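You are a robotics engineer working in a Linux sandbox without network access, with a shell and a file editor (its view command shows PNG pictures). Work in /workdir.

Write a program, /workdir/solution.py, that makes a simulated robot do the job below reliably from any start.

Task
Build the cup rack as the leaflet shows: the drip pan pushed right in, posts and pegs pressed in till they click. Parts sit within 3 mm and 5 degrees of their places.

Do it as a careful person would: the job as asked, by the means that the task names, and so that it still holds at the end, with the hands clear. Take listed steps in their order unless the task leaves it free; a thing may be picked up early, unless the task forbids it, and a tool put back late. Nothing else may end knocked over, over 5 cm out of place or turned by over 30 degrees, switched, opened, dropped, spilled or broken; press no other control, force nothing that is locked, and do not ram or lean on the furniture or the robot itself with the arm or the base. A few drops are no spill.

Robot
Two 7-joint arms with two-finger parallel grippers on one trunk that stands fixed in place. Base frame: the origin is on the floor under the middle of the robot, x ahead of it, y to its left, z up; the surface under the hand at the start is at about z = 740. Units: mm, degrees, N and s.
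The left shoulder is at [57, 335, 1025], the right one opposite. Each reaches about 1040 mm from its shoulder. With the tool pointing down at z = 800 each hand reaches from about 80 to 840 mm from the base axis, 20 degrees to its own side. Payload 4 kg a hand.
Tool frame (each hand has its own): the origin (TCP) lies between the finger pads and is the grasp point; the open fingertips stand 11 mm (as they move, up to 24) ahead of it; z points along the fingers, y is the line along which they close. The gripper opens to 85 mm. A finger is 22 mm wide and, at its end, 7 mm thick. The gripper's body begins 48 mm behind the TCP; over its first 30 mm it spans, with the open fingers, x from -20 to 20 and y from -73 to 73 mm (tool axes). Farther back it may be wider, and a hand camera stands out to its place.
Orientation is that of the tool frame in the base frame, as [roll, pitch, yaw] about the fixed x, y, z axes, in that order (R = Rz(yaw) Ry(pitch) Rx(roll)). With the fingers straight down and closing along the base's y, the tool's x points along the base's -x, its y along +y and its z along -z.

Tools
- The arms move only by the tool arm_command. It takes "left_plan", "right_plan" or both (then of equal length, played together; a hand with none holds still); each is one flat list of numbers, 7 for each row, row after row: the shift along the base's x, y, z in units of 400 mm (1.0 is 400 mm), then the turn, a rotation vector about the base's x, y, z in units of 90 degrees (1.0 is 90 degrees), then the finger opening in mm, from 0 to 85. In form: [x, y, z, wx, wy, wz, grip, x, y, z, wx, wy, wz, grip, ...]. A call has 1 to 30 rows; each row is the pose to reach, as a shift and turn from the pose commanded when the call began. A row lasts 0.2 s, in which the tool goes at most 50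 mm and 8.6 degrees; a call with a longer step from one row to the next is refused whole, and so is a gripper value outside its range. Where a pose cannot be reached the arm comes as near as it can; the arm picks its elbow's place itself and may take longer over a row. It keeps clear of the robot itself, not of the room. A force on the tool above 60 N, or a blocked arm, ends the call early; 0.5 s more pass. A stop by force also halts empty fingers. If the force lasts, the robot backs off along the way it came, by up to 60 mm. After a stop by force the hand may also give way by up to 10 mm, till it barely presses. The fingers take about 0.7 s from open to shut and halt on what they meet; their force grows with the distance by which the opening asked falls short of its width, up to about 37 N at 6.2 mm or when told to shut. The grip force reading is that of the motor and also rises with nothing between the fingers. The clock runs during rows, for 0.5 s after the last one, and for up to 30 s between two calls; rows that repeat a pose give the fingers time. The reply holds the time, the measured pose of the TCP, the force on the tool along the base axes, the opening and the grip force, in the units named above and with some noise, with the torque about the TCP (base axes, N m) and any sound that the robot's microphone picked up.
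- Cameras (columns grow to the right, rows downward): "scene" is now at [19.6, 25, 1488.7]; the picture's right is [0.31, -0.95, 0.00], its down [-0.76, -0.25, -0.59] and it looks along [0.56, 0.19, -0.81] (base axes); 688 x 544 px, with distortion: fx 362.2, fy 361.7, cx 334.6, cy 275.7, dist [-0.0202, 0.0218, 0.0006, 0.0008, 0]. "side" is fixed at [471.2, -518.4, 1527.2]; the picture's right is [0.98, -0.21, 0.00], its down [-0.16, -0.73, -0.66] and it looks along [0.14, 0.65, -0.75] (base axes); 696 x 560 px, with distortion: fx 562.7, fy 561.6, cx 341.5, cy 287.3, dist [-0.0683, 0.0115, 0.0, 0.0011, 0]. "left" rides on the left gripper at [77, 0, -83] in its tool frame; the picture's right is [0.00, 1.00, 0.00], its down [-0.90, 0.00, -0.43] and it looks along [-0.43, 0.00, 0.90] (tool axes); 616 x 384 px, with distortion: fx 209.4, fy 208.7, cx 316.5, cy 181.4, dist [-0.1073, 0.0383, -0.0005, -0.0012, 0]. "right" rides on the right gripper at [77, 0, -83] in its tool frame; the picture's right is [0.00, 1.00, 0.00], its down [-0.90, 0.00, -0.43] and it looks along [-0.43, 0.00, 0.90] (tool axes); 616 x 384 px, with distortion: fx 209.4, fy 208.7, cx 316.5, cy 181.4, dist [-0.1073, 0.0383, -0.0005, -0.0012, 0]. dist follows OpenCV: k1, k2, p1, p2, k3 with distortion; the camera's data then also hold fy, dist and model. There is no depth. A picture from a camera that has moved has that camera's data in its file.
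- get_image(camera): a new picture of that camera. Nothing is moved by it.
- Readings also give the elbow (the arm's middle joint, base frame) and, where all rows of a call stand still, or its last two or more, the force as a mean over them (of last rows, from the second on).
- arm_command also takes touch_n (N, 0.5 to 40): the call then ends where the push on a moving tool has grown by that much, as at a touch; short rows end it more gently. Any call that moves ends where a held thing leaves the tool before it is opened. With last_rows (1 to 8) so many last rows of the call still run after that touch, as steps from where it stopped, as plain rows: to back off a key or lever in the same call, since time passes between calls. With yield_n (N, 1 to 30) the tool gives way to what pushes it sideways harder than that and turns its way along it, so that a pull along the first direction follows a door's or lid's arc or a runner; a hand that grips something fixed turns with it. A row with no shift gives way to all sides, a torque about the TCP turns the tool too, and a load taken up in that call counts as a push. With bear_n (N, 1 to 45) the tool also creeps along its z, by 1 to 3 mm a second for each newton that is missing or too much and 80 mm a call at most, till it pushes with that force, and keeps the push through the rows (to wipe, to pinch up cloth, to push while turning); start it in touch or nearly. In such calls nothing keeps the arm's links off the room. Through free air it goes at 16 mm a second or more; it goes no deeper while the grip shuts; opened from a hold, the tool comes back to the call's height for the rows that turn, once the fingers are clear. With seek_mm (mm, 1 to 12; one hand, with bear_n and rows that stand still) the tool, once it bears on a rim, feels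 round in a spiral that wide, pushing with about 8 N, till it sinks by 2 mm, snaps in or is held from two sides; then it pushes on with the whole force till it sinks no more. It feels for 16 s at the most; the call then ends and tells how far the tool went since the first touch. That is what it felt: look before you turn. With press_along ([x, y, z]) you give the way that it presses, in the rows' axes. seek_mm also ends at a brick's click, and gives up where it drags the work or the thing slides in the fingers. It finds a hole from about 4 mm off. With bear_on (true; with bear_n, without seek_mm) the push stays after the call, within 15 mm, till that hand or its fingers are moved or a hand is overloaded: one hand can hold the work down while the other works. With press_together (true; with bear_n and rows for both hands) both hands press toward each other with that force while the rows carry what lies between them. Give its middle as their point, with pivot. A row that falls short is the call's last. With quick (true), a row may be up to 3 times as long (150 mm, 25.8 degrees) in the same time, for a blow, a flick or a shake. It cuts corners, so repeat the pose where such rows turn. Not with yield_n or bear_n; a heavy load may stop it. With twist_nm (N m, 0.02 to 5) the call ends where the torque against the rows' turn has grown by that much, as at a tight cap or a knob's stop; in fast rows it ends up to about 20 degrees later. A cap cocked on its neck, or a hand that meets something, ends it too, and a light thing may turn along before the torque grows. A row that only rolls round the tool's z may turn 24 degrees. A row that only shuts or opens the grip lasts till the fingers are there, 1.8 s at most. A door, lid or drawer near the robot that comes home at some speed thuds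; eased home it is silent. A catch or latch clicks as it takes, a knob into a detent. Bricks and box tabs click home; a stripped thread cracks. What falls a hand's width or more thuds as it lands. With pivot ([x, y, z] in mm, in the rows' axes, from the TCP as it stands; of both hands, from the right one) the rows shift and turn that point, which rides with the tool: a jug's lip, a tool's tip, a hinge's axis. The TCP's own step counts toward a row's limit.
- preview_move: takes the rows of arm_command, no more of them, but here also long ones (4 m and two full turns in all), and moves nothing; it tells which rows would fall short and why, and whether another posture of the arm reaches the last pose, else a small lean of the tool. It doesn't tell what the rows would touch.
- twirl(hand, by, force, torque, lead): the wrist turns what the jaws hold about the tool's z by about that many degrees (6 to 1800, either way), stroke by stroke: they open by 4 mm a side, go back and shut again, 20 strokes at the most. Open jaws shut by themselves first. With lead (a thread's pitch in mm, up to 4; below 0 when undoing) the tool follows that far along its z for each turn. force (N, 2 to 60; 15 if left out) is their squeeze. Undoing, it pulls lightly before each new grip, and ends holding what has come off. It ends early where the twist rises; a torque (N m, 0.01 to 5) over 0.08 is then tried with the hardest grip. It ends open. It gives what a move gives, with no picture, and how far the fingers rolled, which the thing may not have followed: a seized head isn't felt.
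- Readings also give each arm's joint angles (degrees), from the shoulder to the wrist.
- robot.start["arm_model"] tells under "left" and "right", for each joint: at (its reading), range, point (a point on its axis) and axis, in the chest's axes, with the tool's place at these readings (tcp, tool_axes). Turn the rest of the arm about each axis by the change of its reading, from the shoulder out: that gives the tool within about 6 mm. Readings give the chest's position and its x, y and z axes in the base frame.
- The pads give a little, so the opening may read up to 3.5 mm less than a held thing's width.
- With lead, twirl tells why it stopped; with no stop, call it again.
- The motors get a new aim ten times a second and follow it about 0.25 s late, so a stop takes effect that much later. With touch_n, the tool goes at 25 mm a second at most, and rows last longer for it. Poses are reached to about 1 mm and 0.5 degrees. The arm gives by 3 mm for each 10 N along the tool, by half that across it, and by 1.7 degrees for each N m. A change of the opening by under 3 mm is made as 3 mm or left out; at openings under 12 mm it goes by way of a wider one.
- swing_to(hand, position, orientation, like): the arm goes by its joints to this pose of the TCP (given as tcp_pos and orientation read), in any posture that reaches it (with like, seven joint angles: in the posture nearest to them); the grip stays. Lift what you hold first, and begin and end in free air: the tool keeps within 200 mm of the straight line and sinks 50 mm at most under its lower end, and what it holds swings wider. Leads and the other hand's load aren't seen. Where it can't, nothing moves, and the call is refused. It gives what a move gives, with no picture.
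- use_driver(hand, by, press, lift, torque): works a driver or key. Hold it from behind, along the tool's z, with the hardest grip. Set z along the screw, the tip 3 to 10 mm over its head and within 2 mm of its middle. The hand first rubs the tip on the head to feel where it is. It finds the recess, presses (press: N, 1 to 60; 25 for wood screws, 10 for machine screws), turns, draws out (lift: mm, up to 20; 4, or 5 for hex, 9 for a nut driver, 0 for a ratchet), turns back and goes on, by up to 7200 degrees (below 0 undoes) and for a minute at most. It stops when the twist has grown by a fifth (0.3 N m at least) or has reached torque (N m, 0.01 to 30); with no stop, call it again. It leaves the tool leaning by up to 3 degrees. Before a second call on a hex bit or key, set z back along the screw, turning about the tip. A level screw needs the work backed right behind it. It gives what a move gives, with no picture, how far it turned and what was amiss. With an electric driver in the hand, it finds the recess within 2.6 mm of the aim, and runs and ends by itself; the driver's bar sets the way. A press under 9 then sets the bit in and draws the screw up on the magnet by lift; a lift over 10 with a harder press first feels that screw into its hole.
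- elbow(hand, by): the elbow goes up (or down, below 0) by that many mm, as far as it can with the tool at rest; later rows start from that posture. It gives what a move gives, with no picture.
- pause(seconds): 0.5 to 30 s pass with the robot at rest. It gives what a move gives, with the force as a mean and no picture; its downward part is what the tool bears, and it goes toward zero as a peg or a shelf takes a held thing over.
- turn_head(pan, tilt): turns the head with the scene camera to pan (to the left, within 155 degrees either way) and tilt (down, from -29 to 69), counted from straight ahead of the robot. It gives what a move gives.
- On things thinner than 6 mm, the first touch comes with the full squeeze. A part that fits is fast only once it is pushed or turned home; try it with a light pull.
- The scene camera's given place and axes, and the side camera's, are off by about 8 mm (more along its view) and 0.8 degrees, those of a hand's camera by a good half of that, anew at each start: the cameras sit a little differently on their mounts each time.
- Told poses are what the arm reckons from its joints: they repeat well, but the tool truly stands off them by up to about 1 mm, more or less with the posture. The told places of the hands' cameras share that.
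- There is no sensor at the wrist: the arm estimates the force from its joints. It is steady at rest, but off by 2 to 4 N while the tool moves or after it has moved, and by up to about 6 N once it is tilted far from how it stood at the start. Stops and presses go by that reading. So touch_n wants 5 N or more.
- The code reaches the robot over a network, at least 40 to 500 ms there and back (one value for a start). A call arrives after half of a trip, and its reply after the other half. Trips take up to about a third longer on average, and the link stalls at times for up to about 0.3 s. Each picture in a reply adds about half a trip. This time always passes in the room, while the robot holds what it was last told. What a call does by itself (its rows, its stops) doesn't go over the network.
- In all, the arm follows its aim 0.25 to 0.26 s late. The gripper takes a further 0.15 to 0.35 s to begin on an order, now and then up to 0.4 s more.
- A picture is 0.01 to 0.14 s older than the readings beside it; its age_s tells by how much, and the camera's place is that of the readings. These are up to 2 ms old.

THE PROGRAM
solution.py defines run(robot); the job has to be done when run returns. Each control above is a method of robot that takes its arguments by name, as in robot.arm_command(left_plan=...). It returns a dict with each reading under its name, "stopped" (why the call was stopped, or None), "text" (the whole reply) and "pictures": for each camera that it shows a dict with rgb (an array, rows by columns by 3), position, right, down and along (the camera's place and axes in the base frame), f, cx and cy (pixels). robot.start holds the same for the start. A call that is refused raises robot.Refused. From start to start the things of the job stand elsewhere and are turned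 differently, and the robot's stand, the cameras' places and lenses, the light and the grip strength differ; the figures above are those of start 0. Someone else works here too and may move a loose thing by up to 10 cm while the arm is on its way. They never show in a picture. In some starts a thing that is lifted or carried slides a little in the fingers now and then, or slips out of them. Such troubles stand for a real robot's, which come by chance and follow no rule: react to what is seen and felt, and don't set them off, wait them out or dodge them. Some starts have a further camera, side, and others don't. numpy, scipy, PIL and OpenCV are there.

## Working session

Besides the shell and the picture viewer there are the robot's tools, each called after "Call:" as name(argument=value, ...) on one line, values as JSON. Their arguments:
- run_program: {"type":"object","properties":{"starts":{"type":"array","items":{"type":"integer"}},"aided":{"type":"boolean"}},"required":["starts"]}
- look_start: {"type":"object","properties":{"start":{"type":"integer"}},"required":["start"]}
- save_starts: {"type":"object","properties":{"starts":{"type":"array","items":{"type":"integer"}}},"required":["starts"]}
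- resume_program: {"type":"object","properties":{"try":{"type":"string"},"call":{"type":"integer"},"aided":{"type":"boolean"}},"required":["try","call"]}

Start 0 reads:
time: 0.0
left_tcp_pos: [553.1, 306.7, 993.8]
left_orientation: [-179.8, 0.1, -179.8]
left_contact_force: [0.0, 0.0, 0.0]
left_wrist_torque: [0.0, 0.0, 0.0]
left_opening: 85.3
left_finger_force: 0.1
left_joint angles: [-32.3, 44.4, -69.8, 78.7, 41.2, 84.3, 144.5]
left_elbow: [300.1, 493.0, 1330.0]
right_tcp_pos: [443.9, -119.7, 1087.5]
right_orientation: [-180.0, 0.0, -180.0]
right_contact_force: [0.0, 0.0, 0.0]
right_wrist_torque: [0.0, 0.0, 0.0]
right_opening: 85.3
right_finger_force: 0.0
right_joint angles: [6.0, 20.4, -33.6, 77.3, 11.2, 85.5, 141.2]
right_elbow: [204.1, -320.9, 1419.8]
chest position: [-0.1, 0.1, 1024.9]
chest axes: [[1.0, 0.0004, 0.0], [-0.0004, 1.0, 0.0], [0.0, 0.0, 1.0]]
head pan, tilt: [18.3, 53.7]
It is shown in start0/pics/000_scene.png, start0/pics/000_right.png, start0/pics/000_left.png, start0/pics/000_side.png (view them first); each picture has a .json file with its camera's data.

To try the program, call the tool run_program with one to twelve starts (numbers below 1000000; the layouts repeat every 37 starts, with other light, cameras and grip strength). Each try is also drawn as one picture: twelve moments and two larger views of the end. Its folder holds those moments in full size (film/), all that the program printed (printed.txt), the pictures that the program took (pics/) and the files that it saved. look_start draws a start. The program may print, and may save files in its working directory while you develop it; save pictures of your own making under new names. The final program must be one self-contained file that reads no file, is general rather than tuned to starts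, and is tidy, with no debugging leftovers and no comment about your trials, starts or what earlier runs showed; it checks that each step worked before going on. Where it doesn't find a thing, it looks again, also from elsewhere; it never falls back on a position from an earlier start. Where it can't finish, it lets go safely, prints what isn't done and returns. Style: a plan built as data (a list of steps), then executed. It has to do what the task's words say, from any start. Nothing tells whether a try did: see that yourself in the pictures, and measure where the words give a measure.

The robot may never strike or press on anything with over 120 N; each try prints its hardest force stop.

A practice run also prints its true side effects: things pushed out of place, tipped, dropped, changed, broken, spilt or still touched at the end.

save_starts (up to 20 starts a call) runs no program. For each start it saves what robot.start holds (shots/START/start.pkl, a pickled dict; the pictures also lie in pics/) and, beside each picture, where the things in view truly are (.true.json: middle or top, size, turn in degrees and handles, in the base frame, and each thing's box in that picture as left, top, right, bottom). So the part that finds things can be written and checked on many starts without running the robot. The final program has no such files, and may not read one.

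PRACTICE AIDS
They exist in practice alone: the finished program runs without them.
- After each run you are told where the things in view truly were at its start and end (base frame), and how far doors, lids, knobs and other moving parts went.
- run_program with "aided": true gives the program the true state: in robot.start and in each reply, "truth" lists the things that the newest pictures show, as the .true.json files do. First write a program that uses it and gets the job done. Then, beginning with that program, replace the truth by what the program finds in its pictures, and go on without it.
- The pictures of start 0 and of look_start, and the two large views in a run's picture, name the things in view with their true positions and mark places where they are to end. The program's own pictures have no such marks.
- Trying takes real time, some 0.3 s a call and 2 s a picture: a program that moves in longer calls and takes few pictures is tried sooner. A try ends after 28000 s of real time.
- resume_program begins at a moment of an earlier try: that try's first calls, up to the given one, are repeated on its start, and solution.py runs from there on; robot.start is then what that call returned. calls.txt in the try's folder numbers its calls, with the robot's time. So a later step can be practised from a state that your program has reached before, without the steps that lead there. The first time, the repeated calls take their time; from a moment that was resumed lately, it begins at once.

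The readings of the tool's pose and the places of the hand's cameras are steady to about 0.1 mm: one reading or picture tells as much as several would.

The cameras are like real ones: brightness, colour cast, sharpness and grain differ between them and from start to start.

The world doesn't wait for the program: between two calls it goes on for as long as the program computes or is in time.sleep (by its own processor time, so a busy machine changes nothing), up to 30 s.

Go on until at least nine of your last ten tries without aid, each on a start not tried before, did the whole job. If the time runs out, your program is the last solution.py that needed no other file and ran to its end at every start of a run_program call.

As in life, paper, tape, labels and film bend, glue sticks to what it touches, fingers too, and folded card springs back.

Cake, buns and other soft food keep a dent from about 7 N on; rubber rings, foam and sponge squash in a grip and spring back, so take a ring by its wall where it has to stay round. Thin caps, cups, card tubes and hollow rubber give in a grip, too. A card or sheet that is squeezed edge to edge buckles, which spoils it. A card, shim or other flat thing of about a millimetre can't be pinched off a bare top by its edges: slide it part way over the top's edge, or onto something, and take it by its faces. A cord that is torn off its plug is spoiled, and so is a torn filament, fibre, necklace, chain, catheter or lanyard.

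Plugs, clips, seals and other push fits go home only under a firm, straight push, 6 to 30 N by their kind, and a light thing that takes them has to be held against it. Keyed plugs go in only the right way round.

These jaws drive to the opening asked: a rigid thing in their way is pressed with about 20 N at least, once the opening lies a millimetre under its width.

```bash
cd /workdir; ls -laR . | head -50; for f in start0/pics/*.json; do echo $f; cat $f; echo; done; nproc; free -g; python3 -V
```

```text
.:
total 16
drwxr-xr-x  4 agent agent 4096 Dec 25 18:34 .
drwxr-xr-x 22 root  root  4096 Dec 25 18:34 ..
drwxr-xr-x  2 agent agent 4096 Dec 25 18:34 pics
drwxr-xr-x  3 agent agent 4096 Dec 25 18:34 start0

./pics:
total 8
drwxr-xr-x 2 agent agent 4096 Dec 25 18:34 .
drwxr-xr-x 4 agent agent 4096 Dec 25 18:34 ..

./start0:
total 12
drwxr-xr-x 3 agent agent 4096 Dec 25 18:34 .
drwxr-xr-x 4 agent agent 4096 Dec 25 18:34 ..
drwxr-xr-x 2 agent agent 4096 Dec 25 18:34 pics

./start0/pics:
total 1684
drwxr-xr-x 2 agent agent   4096 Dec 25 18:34 .
drwxr-xr-x 3 agent agent   4096 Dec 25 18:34 ..
-rw-r--r-- 1 agent agent    274 Jan  1  1970 000_left.json
-rw-r--r-- 1 agent agent 371427 Jan  1  1970 000_left.png
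-rw-r--r-- 1 agent agent    276 Jan  1  1970 000_right.json
-rw-r--r-- 1 agent agent 307045 Jan  1  1970 000_right.png
-rw-r--r-- 1 agent agent    272 Jan  1  1970 000_scene.json
-rw-r--r-- 1 agent agent 471995 Jan  1  1970 000_scene.png
-rw-r--r-- 1 agent agent    272 Jan  1  1970 000_side.json
-rw-r--r-- 1 agent agent 543601 Jan  1  1970 000_side.png
start0/pics/000_left.json
{"position": [475.6, 306.8, 1077.1], "right": [-0.0026, 1.0, -0.003], "down": [0.9026, 0.0035, 0.4305], "along": [0.4305, -0.0017, -0.9026], "f": 209.4, "cx": 316.5, "cy": 181.4, "fy": 208.7, "dist": [-0.1073, 0.0383, -0.0005, -0.0012, 0], "model": "radial", "age_s": 0.045}
start0/pics/000_right.json
{"position": [366.8, -120.1, 1171.8], "right": [0.0004, 1.0, -0.0001], "down": [0.9029, -0.0003, 0.4298], "along": [0.4298, -0.0003, -0.9029], "f": 209.4, "cx": 316.5, "cy": 181.4, "fy": 208.7, "dist": [-0.1073, 0.0383, -0.0005, -0.0012, 0], "model": "radial", "age_s": 0.043}
start0/pics/000_scene.json
{"position": [19.6, 25.0, 1488.7], "right": [0.3144, -0.9493, 0.0], "down": [-0.7647, -0.2533, -0.5925], "along": [0.5624, 0.1863, -0.8056], "f": 362.2, "cx": 334.6, "cy": 275.7, "fy": 361.7, "dist": [-0.0202, 0.0218, 0.0006, 0.0008, 0], "model": "radial", "age_s": 0.018}
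start0/pics/000_side.json
{"position": [471.2, -518.4, 1527.2], "right": [0.9784, -0.2069, 0.0], "down": [-0.1553, -0.7345, -0.6606], "along": [0.1367, 0.6463, -0.7507], "f": 562.7, "cx": 341.5, "cy": 287.3, "fy": 561.6, "dist": [-0.0683, 0.0115, 0.0, 0.0011, 0], "model": "radial", "age_s": 0.061}
2
               total        used        free      shared  buff/cache   available
Mem:               3           0           3           0           0           3
Swap:              0           0           0
Python 3.13.15
```

View /workdir/start0/pics/000_scene.png

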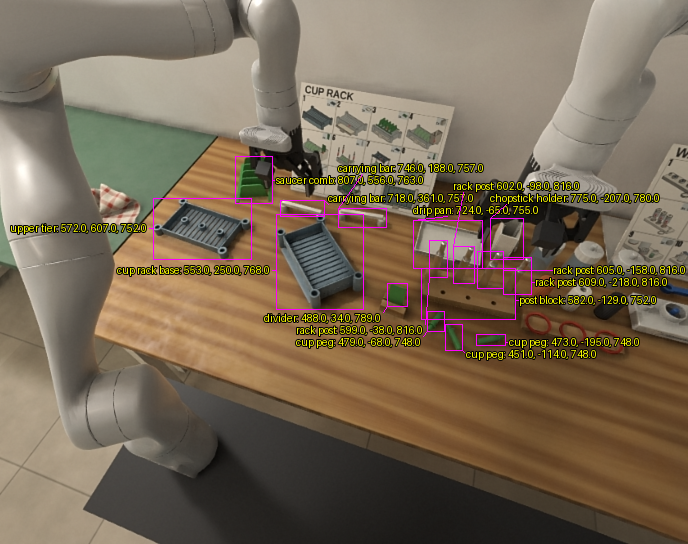

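View /workdir/start0/pics/000_right.png

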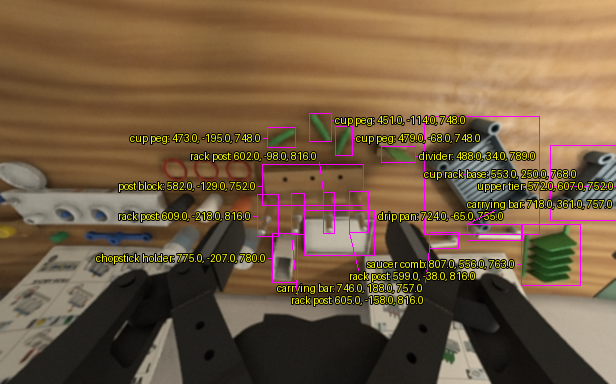

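View /workdir/start0/pics/000_left.png

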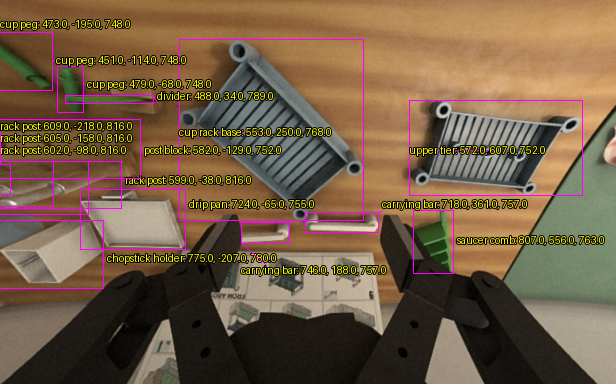

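View /workdir/start0/pics/000_side.png

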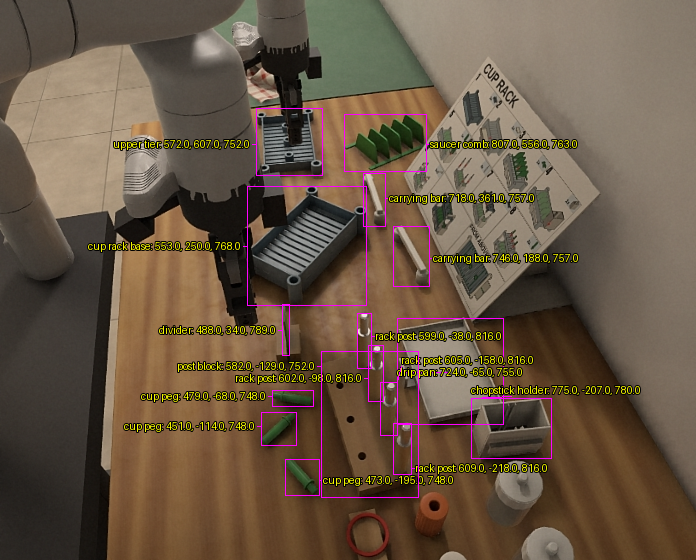

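Call:
save_starts(starts=[0,1,2,3,4,5,6,7,8,9,10,11,12,13,14,15,16,17,18,19])

```text
shots/0: start.pkl, pics/000_scene.true.json, pics/000_right.true.json, pics/000_left.true.json, pics/000_side.true.json
shots/1: start.pkl, pics/000_scene.true.json, pics/000_right.true.json, pics/000_left.true.json, pics/000_side.true.json
shots/2: start.pkl, pics/000_scene.true.json, pics/000_right.true.json, pics/000_left.true.json, pics/000_side.true.json
shots/3: start.pkl, pics/000_scene.true.json, pics/000_right.true.json, pics/000_left.true.json, pics/000_side.true.json
shots/4: start.pkl, pics/000_scene.true.json, pics/000_right.true.json, pics/000_left.true.json, pics/000_side.true.json
shots/5: start.pkl, pics/000_scene.true.json, pics/000_right.true.json, pics/000_left.true.json, pics/000_side.true.json
shots/6: start.pkl, pics/000_scene.true.json, pics/000_right.true.json, pics/000_left.true.json, pics/000_side.true.json
shots/7: start.pkl, pics/000_scene.true.json, pics/000_right.true.json, pics/000_left.true.json, pics/000_side.true.json
shots/8: start.pkl, pics/000_scene.true.json, pics/000_right.true.json, pics/000_left.true.json, pics/000_side.true.json
shots/9: start.pkl, pics/000_scene.true.json, pics/000_right.true.json, pics/000_left.true.json, pics/000_side.true.json
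shots/10: start.pkl, pics/000_scene.true.json, pics/000_right.true.json, pics/000_left.true.json, pics/000_side.true.json
shots/11: start.pkl, pics/000_scene.true.json, pics/000_right.true.json, pics/000_left.true.json, pics/000_side.true.json
shots/12: start.pkl, pics/000_scene.true.json, pics/000_right.true.json, pics/000_left.true.json, pics/000_side.true.json
shots/13: start.pkl, pics/000_scene.true.json, pics/000_right.true.json, pics/000_left.true.json, pics/000_side.true.json
shots/14: start.pkl, pics/000_scene.true.json, pics/000_right.true.json, pics/000_left.true.json, pics/000_side.true.json
shots/15: start.pkl, pics/000_scene.true.json, pics/000_right.true.json, pics/000_left.true.json, pics/000_side.true.json
shots/16: start.pkl, pics/000_scene.true.json, pics/000_right.true.json, pics/000_left.true.json, pics/000_side.true.json
shots/17: start.pkl, pics/000_scene.true.json, pics/000_right.true.json, pics/000_left.true.json, pics/000_side.true.json
shots/18: start.pkl, pics/000_scene.true.json, pics/000_right.true.json, pics/000_left.true.json, pics/000_side.true.json
shots/19: start.pkl, pics/000_scene.true.json, pics/000_right.true.json, pics/000_left.true.json, pics/000_side.true.json
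```

Call:
save_starts(starts=[20,21,22,23,24,25,26,27,28,29,30,31,32,33,34,35,36,37,38,39])

```text
shots/20: start.pkl, pics/000_scene.true.json, pics/000_right.true.json, pics/000_left.true.json, pics/000_side.true.json
shots/21: start.pkl, pics/000_scene.true.json, pics/000_right.true.json, pics/000_left.true.json, pics/000_side.true.json
shots/22: start.pkl, pics/000_scene.true.json, pics/000_right.true.json, pics/000_left.true.json, pics/000_side.true.json
shots/23: start.pkl, pics/000_scene.true.json, pics/000_right.true.json, pics/000_left.true.json, pics/000_side.true.json
shots/24: start.pkl, pics/000_scene.true.json, pics/000_right.true.json, pics/000_left.true.json, pics/000_side.true.json
shots/25: start.pkl, pics/000_scene.true.json, pics/000_right.true.json, pics/000_left.true.json, pics/000_side.true.json
shots/26: start.pkl, pics/000_scene.true.json, pics/000_right.true.json, pics/000_left.true.json, pics/000_side.true.json
shots/27: start.pkl, pics/000_scene.true.json, pics/000_right.true.json, pics/000_left.true.json, pics/000_side.true.json
shots/28: start.pkl, pics/000_scene.true.json, pics/000_right.true.json, pics/000_left.true.json, pics/000_side.true.json
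shots/29: start.pkl, pics/000_scene.true.json, pics/000_right.true.json, pics/000_left.true.json, pics/000_side.true.json
shots/30: start.pkl, pics/000_scene.true.json, pics/000_right.true.json, pics/000_left.true.json, pics/000_side.true.json
shots/31: start.pkl, pics/000_scene.true.json, pics/000_right.true.json, pics/000_left.true.json, pics/000_side.true.json
shots/32: start.pkl, pics/000_scene.true.json, pics/000_right.true.json, pics/000_left.true.json, pics/000_side.true.json
shots/33: start.pkl, pics/000_scene.true.json, pics/000_right.true.json, pics/000_left.true.json, pics/000_side.true.json
shots/34: start.pkl, pics/000_scene.true.json, pics/000_right.true.json, pics/000_left.true.json, pics/000_side.true.json
shots/35: start.pkl, pics/000_scene.true.json, pics/000_right.true.json, pics/000_left.true.json, pics/000_side.true.json
shots/36: start.pkl, pics/000_scene.true.json, pics/000_right.true.json, pics/000_left.true.json, pics/000_side.true.json
shots/37: start.pkl, pics/000_scene.true.json, pics/000_right.true.json, pics/000_left.true.json, pics/000_side.true.json
shots/38: start.pkl, pics/000_scene.true.json, pics/000_right.true.json, pics/000_left.true.json, pics/000_side.true.json
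shots/39: start.pkl, pics/000_scene.true.json, pics/000_right.true.json, pics/000_left.true.json, pics/000_side.true.json
```

```bash
cd /workdir; ls shots/0 shots/0/pics; cat shots/0/pics/000_scene.true.json; echo; python3 -c "
import pickle
s=pickle.load(open('shots/0/start.pkl','rb'))
for k,v in s.items():
    if k=='pictures':
        for c,p in v.items(): print(c,{a:(b if a!='rgb' else b.shape) for a,b in p.items()})
    else: print(k,':',v)
"; pip list 2>/dev/null
```

```text
shots/0:
pics
start.pkl

shots/0/pics:
000_left.json
000_left.png
000_left.true.json
000_right.json
000_right.png
000_right.true.json
000_scene.json
000_scene.png
000_scene.true.json
000_side.json
000_side.png
000_side.true.json
{"time_s": 0.0, "things": [{"name": "cup rack base", "centre": [553.0, 250.0, 768.0], "size": [240.0, 140.0, 56.0], "yaw": -135.0, "tilt": 0, "foot_top_z": [740.0, 796.0], "box": [276, 214, 363, 309]}, {"name": "drip pan", "centre": [724.0, -65.0, 755.0], "size": [173.0, 138.0, 30.0], "yaw": -90.0, "tilt": 0, "foot_top_z": [740.0, 770.0], "box": [413, 220, 482, 268]}, {"name": "saucer comb", "centre": [807.0, 556.0, 763.0], "size": [189.0, 107.0, 46.0], "yaw": 22.0, "tilt": 0, "foot_top_z": [740.0, 786.0], "box": [235, 156, 272, 203]}, {"name": "chopstick holder", "centre": [775.0, -207.0, 780.0], "size": [54.0, 86.0, 80.0], "yaw": 83.0, "tilt": 0, "foot_top_z": [740.0, 820.0], "box": [490, 218, 523, 259]}, {"name": "divider", "centre": [488.0, 34.0, 789.0], "size": [39.0, 3.0, 90.0], "yaw": -97.0, "tilt": 0, "foot_top_z": [744.0, 834.0], "box": [387, 283, 407, 306]}, {"name": "upper tier", "centre": [572.0, 607.0, 752.0], "size": [239.0, 139.0, 24.0], "yaw": 85.0, "tilt": 0, "foot_top_z": [740.0, 764.0], "box": [153, 198, 251, 259]}, {"name": "carrying bar", "centre":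 [718.0, 361.0, 757.0], "size": [23.0, 139.0, 34.0], "yaw": 178.0, "tilt": 0, "foot_top_z": [740.0, 774.0], "box": [280, 200, 324, 216]}, {"name": "carrying bar", "centre": [746.0, 188.0, 757.0], "size": [23.0, 139.0, 34.0], "yaw": 5.0, "tilt": 0, "foot_top_z": [740.0, 774.0], "box": [338, 208, 386, 227]}, {"name": "rack post", "centre": [599.0, -38.0, 816.0], "size": [19.0, 19.0, 144.0], "yaw": 93.0, "tilt": 0, "foot_top_z": [744.0, 888.0], "box": [429, 240, 447, 277]}, {"name": "rack post", "centre": [602.0, -98.0, 816.0], "size": [19.0, 19.0, 144.0], "yaw": 93.0, "tilt": 0, "foot_top_z": [744.0, 888.0], "box": [453, 246, 474, 283]}, {"name": "rack post", "centre": [605.0, -158.0, 816.0], "size": [19.0, 19.0, 144.0], "yaw": 93.0, "tilt": 0, "foot_top_z": [744.0, 888.0], "box": [477, 251, 503, 288]}, {"name": "rack post", "centre": [609.0, -218.0, 816.0], "size": [19.0, 19.0, 144.0], "yaw": 93.0, "tilt": 0, "foot_top_z": [744.0, 888.0], "box": [503, 257, 531, 294]}, {"name": "cup peg", "centre": [479.0, -68.0, 748.0], "size": [18.0, 18.0, 64.0], "yaw": 54.0, "tilt": 93, "foot_top_z": [736.0, 760.0], "box": [427, 311, 444, 331]}, {"name": "cup peg", "centre": [451.0, -114.0, 748.0], "size": [18.0, 18.0, 64.0], "yaw": 139.0, "tilt": 93, "foot_top_z": [736.0, 760.0], "box": [445, 324, 462, 350]}, {"name": "cup peg", "centre": [473.0, -195.0, 748.0], "size": [18.0, 18.0, 64.0], "yaw": -166.0, "tilt": 93, "foot_top_z": [736.0, 760.0], "box": [476, 334, 505, 345]}, {"name": "post block", "centre": [582.0, -129.0, 752.0], "size": [216.0, 84.0, 24.0], "yaw": -87.0, "tilt": 0, "foot_top_z": [740.0, 764.0], "box": [421, 268, 515, 319]}]}
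stopped : None
text : time: 0.0
left_tcp_pos: [553.1, 306.7, 993.8]
left_orientation: [-179.8, 0.1, -179.8]
left_contact_force: [0.0, 0.0, 0.0]
left_wrist_torque: [0.0, 0.0, 0.0]
left_opening: 85.3
left_finger_force: 0.1
left_joint angles: [-32.3, 44.4, -69.8, 78.7, 41.2, 84.3, 144.5]
left_elbow: [300.1, 493.0, 1330.0]
right_tcp_pos: [443.9, -119.7, 1087.5]
right_orientation: [-180.0, 0.0, -180.0]
right_contact_force: [0.0, 0.0, 0.0]
right_wrist_torque: [0.0, 0.0, 0.0]
right_opening: 85.3
right_finger_force: 0.0
right_joint angles: [6.0, 20.4, -33.6, 77.3, 11.2, 85.5, 141.2]
right_elbow: [204.1, -320.9, 1419.8]
chest position: [-0.1, 0.1, 1024.9]
chest axes: [[1.0, 0.0004, 0.0], [-0.0004, 1.0, 0.0], [0.0, 0.0, 1.0]]
head pan, tilt: [18.3, 53.7]
time : 0.0
left_tcp_pos : [553.1, 306.7, 993.8]
left_orientation : [-179.8, 0.1, -179.8]
left_contact_force : [0.0, 0.0, 0.0]
left_wrist_torque : [0.0, 0.0, 0.0]
left_opening : 85.3
left_finger_force : 0.1
left_joint angles : [-32.3, 44.4, -69.8, 78.7, 41.2, 84.3, 144.5]
left_elbow : [300.1, 493.0, 1330.0]
right_tcp_pos : [443.9, -119.7, 1087.5]
right_orientation : [-180.0, 0.0, -180.0]
right_contact_force : [0.0, 0.0, 0.0]
right_wrist_torque : [0.0, 0.0, 0.0]
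right_opening : 85.3
right_finger_force : 0.0
right_joint angles : [6.0, 20.4, -33.6, 77.3, 11.2, 85.5, 141.2]
right_elbow : [204.1, -320.9, 1419.8]
chest position : [-0.1, 0.1, 1024.9]
chest axes : [[1.0, 0.0004, 0.0], [-0.0004, 1.0, 0.0], [0.0, 0.0, 1.0]]
head pan, tilt : [18.3, 53.7]
scene {'position': array([  19.6,   25. , 1488.7]), 'right': array([ 0.3144, -0.9493,  0.    ]), 'down': array([-0.7647, -0.2533, -0.5925]), 'along': array([ 0.5624,  0.1863, -0.8056]), 'f': 362.2, 'cx': 334.6, 'cy': 275.7, 'fy': 361.7, 'dist': array([-0.0202,  0.0218,  0.0006,  0.0008,  0.    ]), 'model': 'radial', 'age_s': 0.018, 'rgb': (544, 688, 3)}
right {'position': array([ 366.8, -120.1, 1171.8]), 'right': array([ 4.e-04,  1.e+00, -1.e-04]), 'down': array([ 9.029e-01, -3.000e-04,  4.298e-01]), 'along': array([ 4.298e-01, -3.000e-04, -9.029e-01]), 'f': 209.4, 'cx': 316.5, 'cy': 181.4, 'fy': 208.7, 'dist': array([-0.1073,  0.0383, -0.0005, -0.0012,  0.    ]), 'model': 'radial', 'age_s': 0.043, 'rgb': (384, 616, 3)}
left {'position': array([ 475.6,  306.8, 1077.1]), 'right': array([-0.0026,  1.    , -0.003 ]), 'down': array([0.9026, 0.0035, 0.4305]), 'along': array([ 0.4305, -0.0017, -0.9026]), 'f': 209.4, 'cx': 316.5, 'cy': 181.4, 'fy': 208.7, 'dist': array([-0.1073,  0.0383, -0.0005, -0.0012,  0.    ]), 'model': 'radial', 'age_s': 0.045, 'rgb': (384, 616, 3)}
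side {'position': array([ 471.2, -518.4, 1527.2]), 'right': array([ 0.9784, -0.2069,  0.    ]), 'down': array([-0.1553, -0.7345, -0.6606]), 'along': array([ 0.1367,  0.6463, -0.7507]), 'f': 562.7, 'cx': 341.5, 'cy': 287.3, 'fy': 561.6, 'dist': array([-0.0683,  0.0115,  0.    ,  0.0011,  0.    ]), 'model': 'radial', 'age_s': 0.061, 'rgb': (560, 696, 3)}
arm_model : {'left': {'at': [-32.25, 44.38, -69.79, 78.74, 41.17, 84.27, 144.48], 'range': [[-175.0, 175.0], [-126.0, 126.0], [-175.0, 175.0], [2.0, 145.0], [-175.0, 175.0], [-117.0, 117.0], [-175.0, 175.0]], 'point': [[60.0, 330.0, -128.4], [57.1, 334.5, 0.0], [178.2, 418.5, 150.4], [300.2, 492.9, 304.9], [466.9, 368.6, 288.8], [552.7, 307.4, 278.5], [552.8, 306.8, 111.0]], 'axis': [[0.0, 0.0, -1.0], [-0.5337, 0.8457, 0.0], [0.5915, 0.3733, 0.7147], [0.3828, 0.6501, -0.6564], [0.8115, -0.5762, -0.0974], [0.5788, 0.8155, -0.0016], [0.0011, -0.0027, -1.0]], 'slides': [False, False, False, False, False, False, False], 'tcp': [553.0, 306.4, -31.0], 'tool_axes': [[-1.0, -0.0027, -0.0011], [-0.0027, 1.0, -0.0027], [0.0011, -0.0027, -1.0]]}, 'right': {'at': [5.96, 20.43, -33.62, 77.32, 11.18, 85.51, 141.22], 'range': [[-175.0, 175.0], [-126.0, 126.0], [-175.0, 175.0], [2.0, 145.0], [-175.0, 175.0], [-117.0, 117.0], [-175.0, 175.0]], 'point': [[60.0, -330.0, -128.4], [60.6, -335.3, 0.0], [134.3, -334.1, 197.1], [203.4, -321.5, 395.5], [361.6, -186.4, 380.5], [443.8, -120.2, 372.3], [443.8, -120.0, 204.8]], 'axis': [[0.0, 0.0, 1.0], [-0.1039, 0.9946, 0.0], [-0.3471, -0.0363, -0.9371], [-0.6026, 0.7743, 0.1933], [-0.7773, -0.6243, 0.0778], [-0.6262, 0.7796, -0.0001], [-0.0004, -0.0002, 1.0]], 'slides': [False, False, False, False, False, False, False], 'tcp': [443.9, -120.0, 62.8], 'tool_axes': [[-1.0, 0.0001, -0.0004], [0.0001, 1.0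, 0.0002], [0.0004, 0.0002, -1.0]]}}
```

```bash
cd /workdir; mkdir -p v; python3 -c "
import numpy, scipy, cv2, PIL; print(numpy.__version__, scipy.__version__, cv2.__version__, PIL.__version__)
try:
    import matplotlib; print('mpl')
except Exception as e: print(e)
import cv2, numpy as np
im=cv2.imread('shots/0/pics/000_scene.png'); cv2.imwrite('v/a.png', cv2.resize(im[60:380,130:688],None,fx=2.5,fy=2.5,interpolation=cv2.INTER_CUBIC))
im=cv2.imread('shots/0/pics/000_side.png'); cv2.imwrite('v/b.png', cv2.resize(im[40:560,200:660],None,fx=2.5,fy=2.5,interpolation=cv2.INTER_CUBIC))
ims=[cv2.imread(f'shots/{i}/pics/000_scene.png') for i in range(1,10)]
print([i.shape for i in ims])
ims=[cv2.resize(i,(688,544)) for i in ims]
cv2.imwrite('v/c.png', np.vstack([np.hstack(ims[i*3:i*3+3]) for i in range(3)]))
"; which gcc g++ cc
```

```text
2.3.5 1.16.1 4.12.0 12.3.0
No module named 'matplotlib'
[(544, 688, 3), (544, 688, 3), (544, 688, 3), (544, 688, 3), (544, 688, 3), (544, 688, 3), (544, 688, 3), (544, 688, 3), (544, 688, 3)]which: no gcc in (/usr/local/sbin:/usr/local/bin:/usr/sbin:/usr/bin:/sbin:/bin)
which: no g++ in (/usr/local/sbin:/usr/local/bin:/usr/sbin:/usr/bin:/sbin:/bin)
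which: no cc in (/usr/local/sbin:/usr/local/bin:/usr/sbin:/usr/bin:/sbin:/bin)
```

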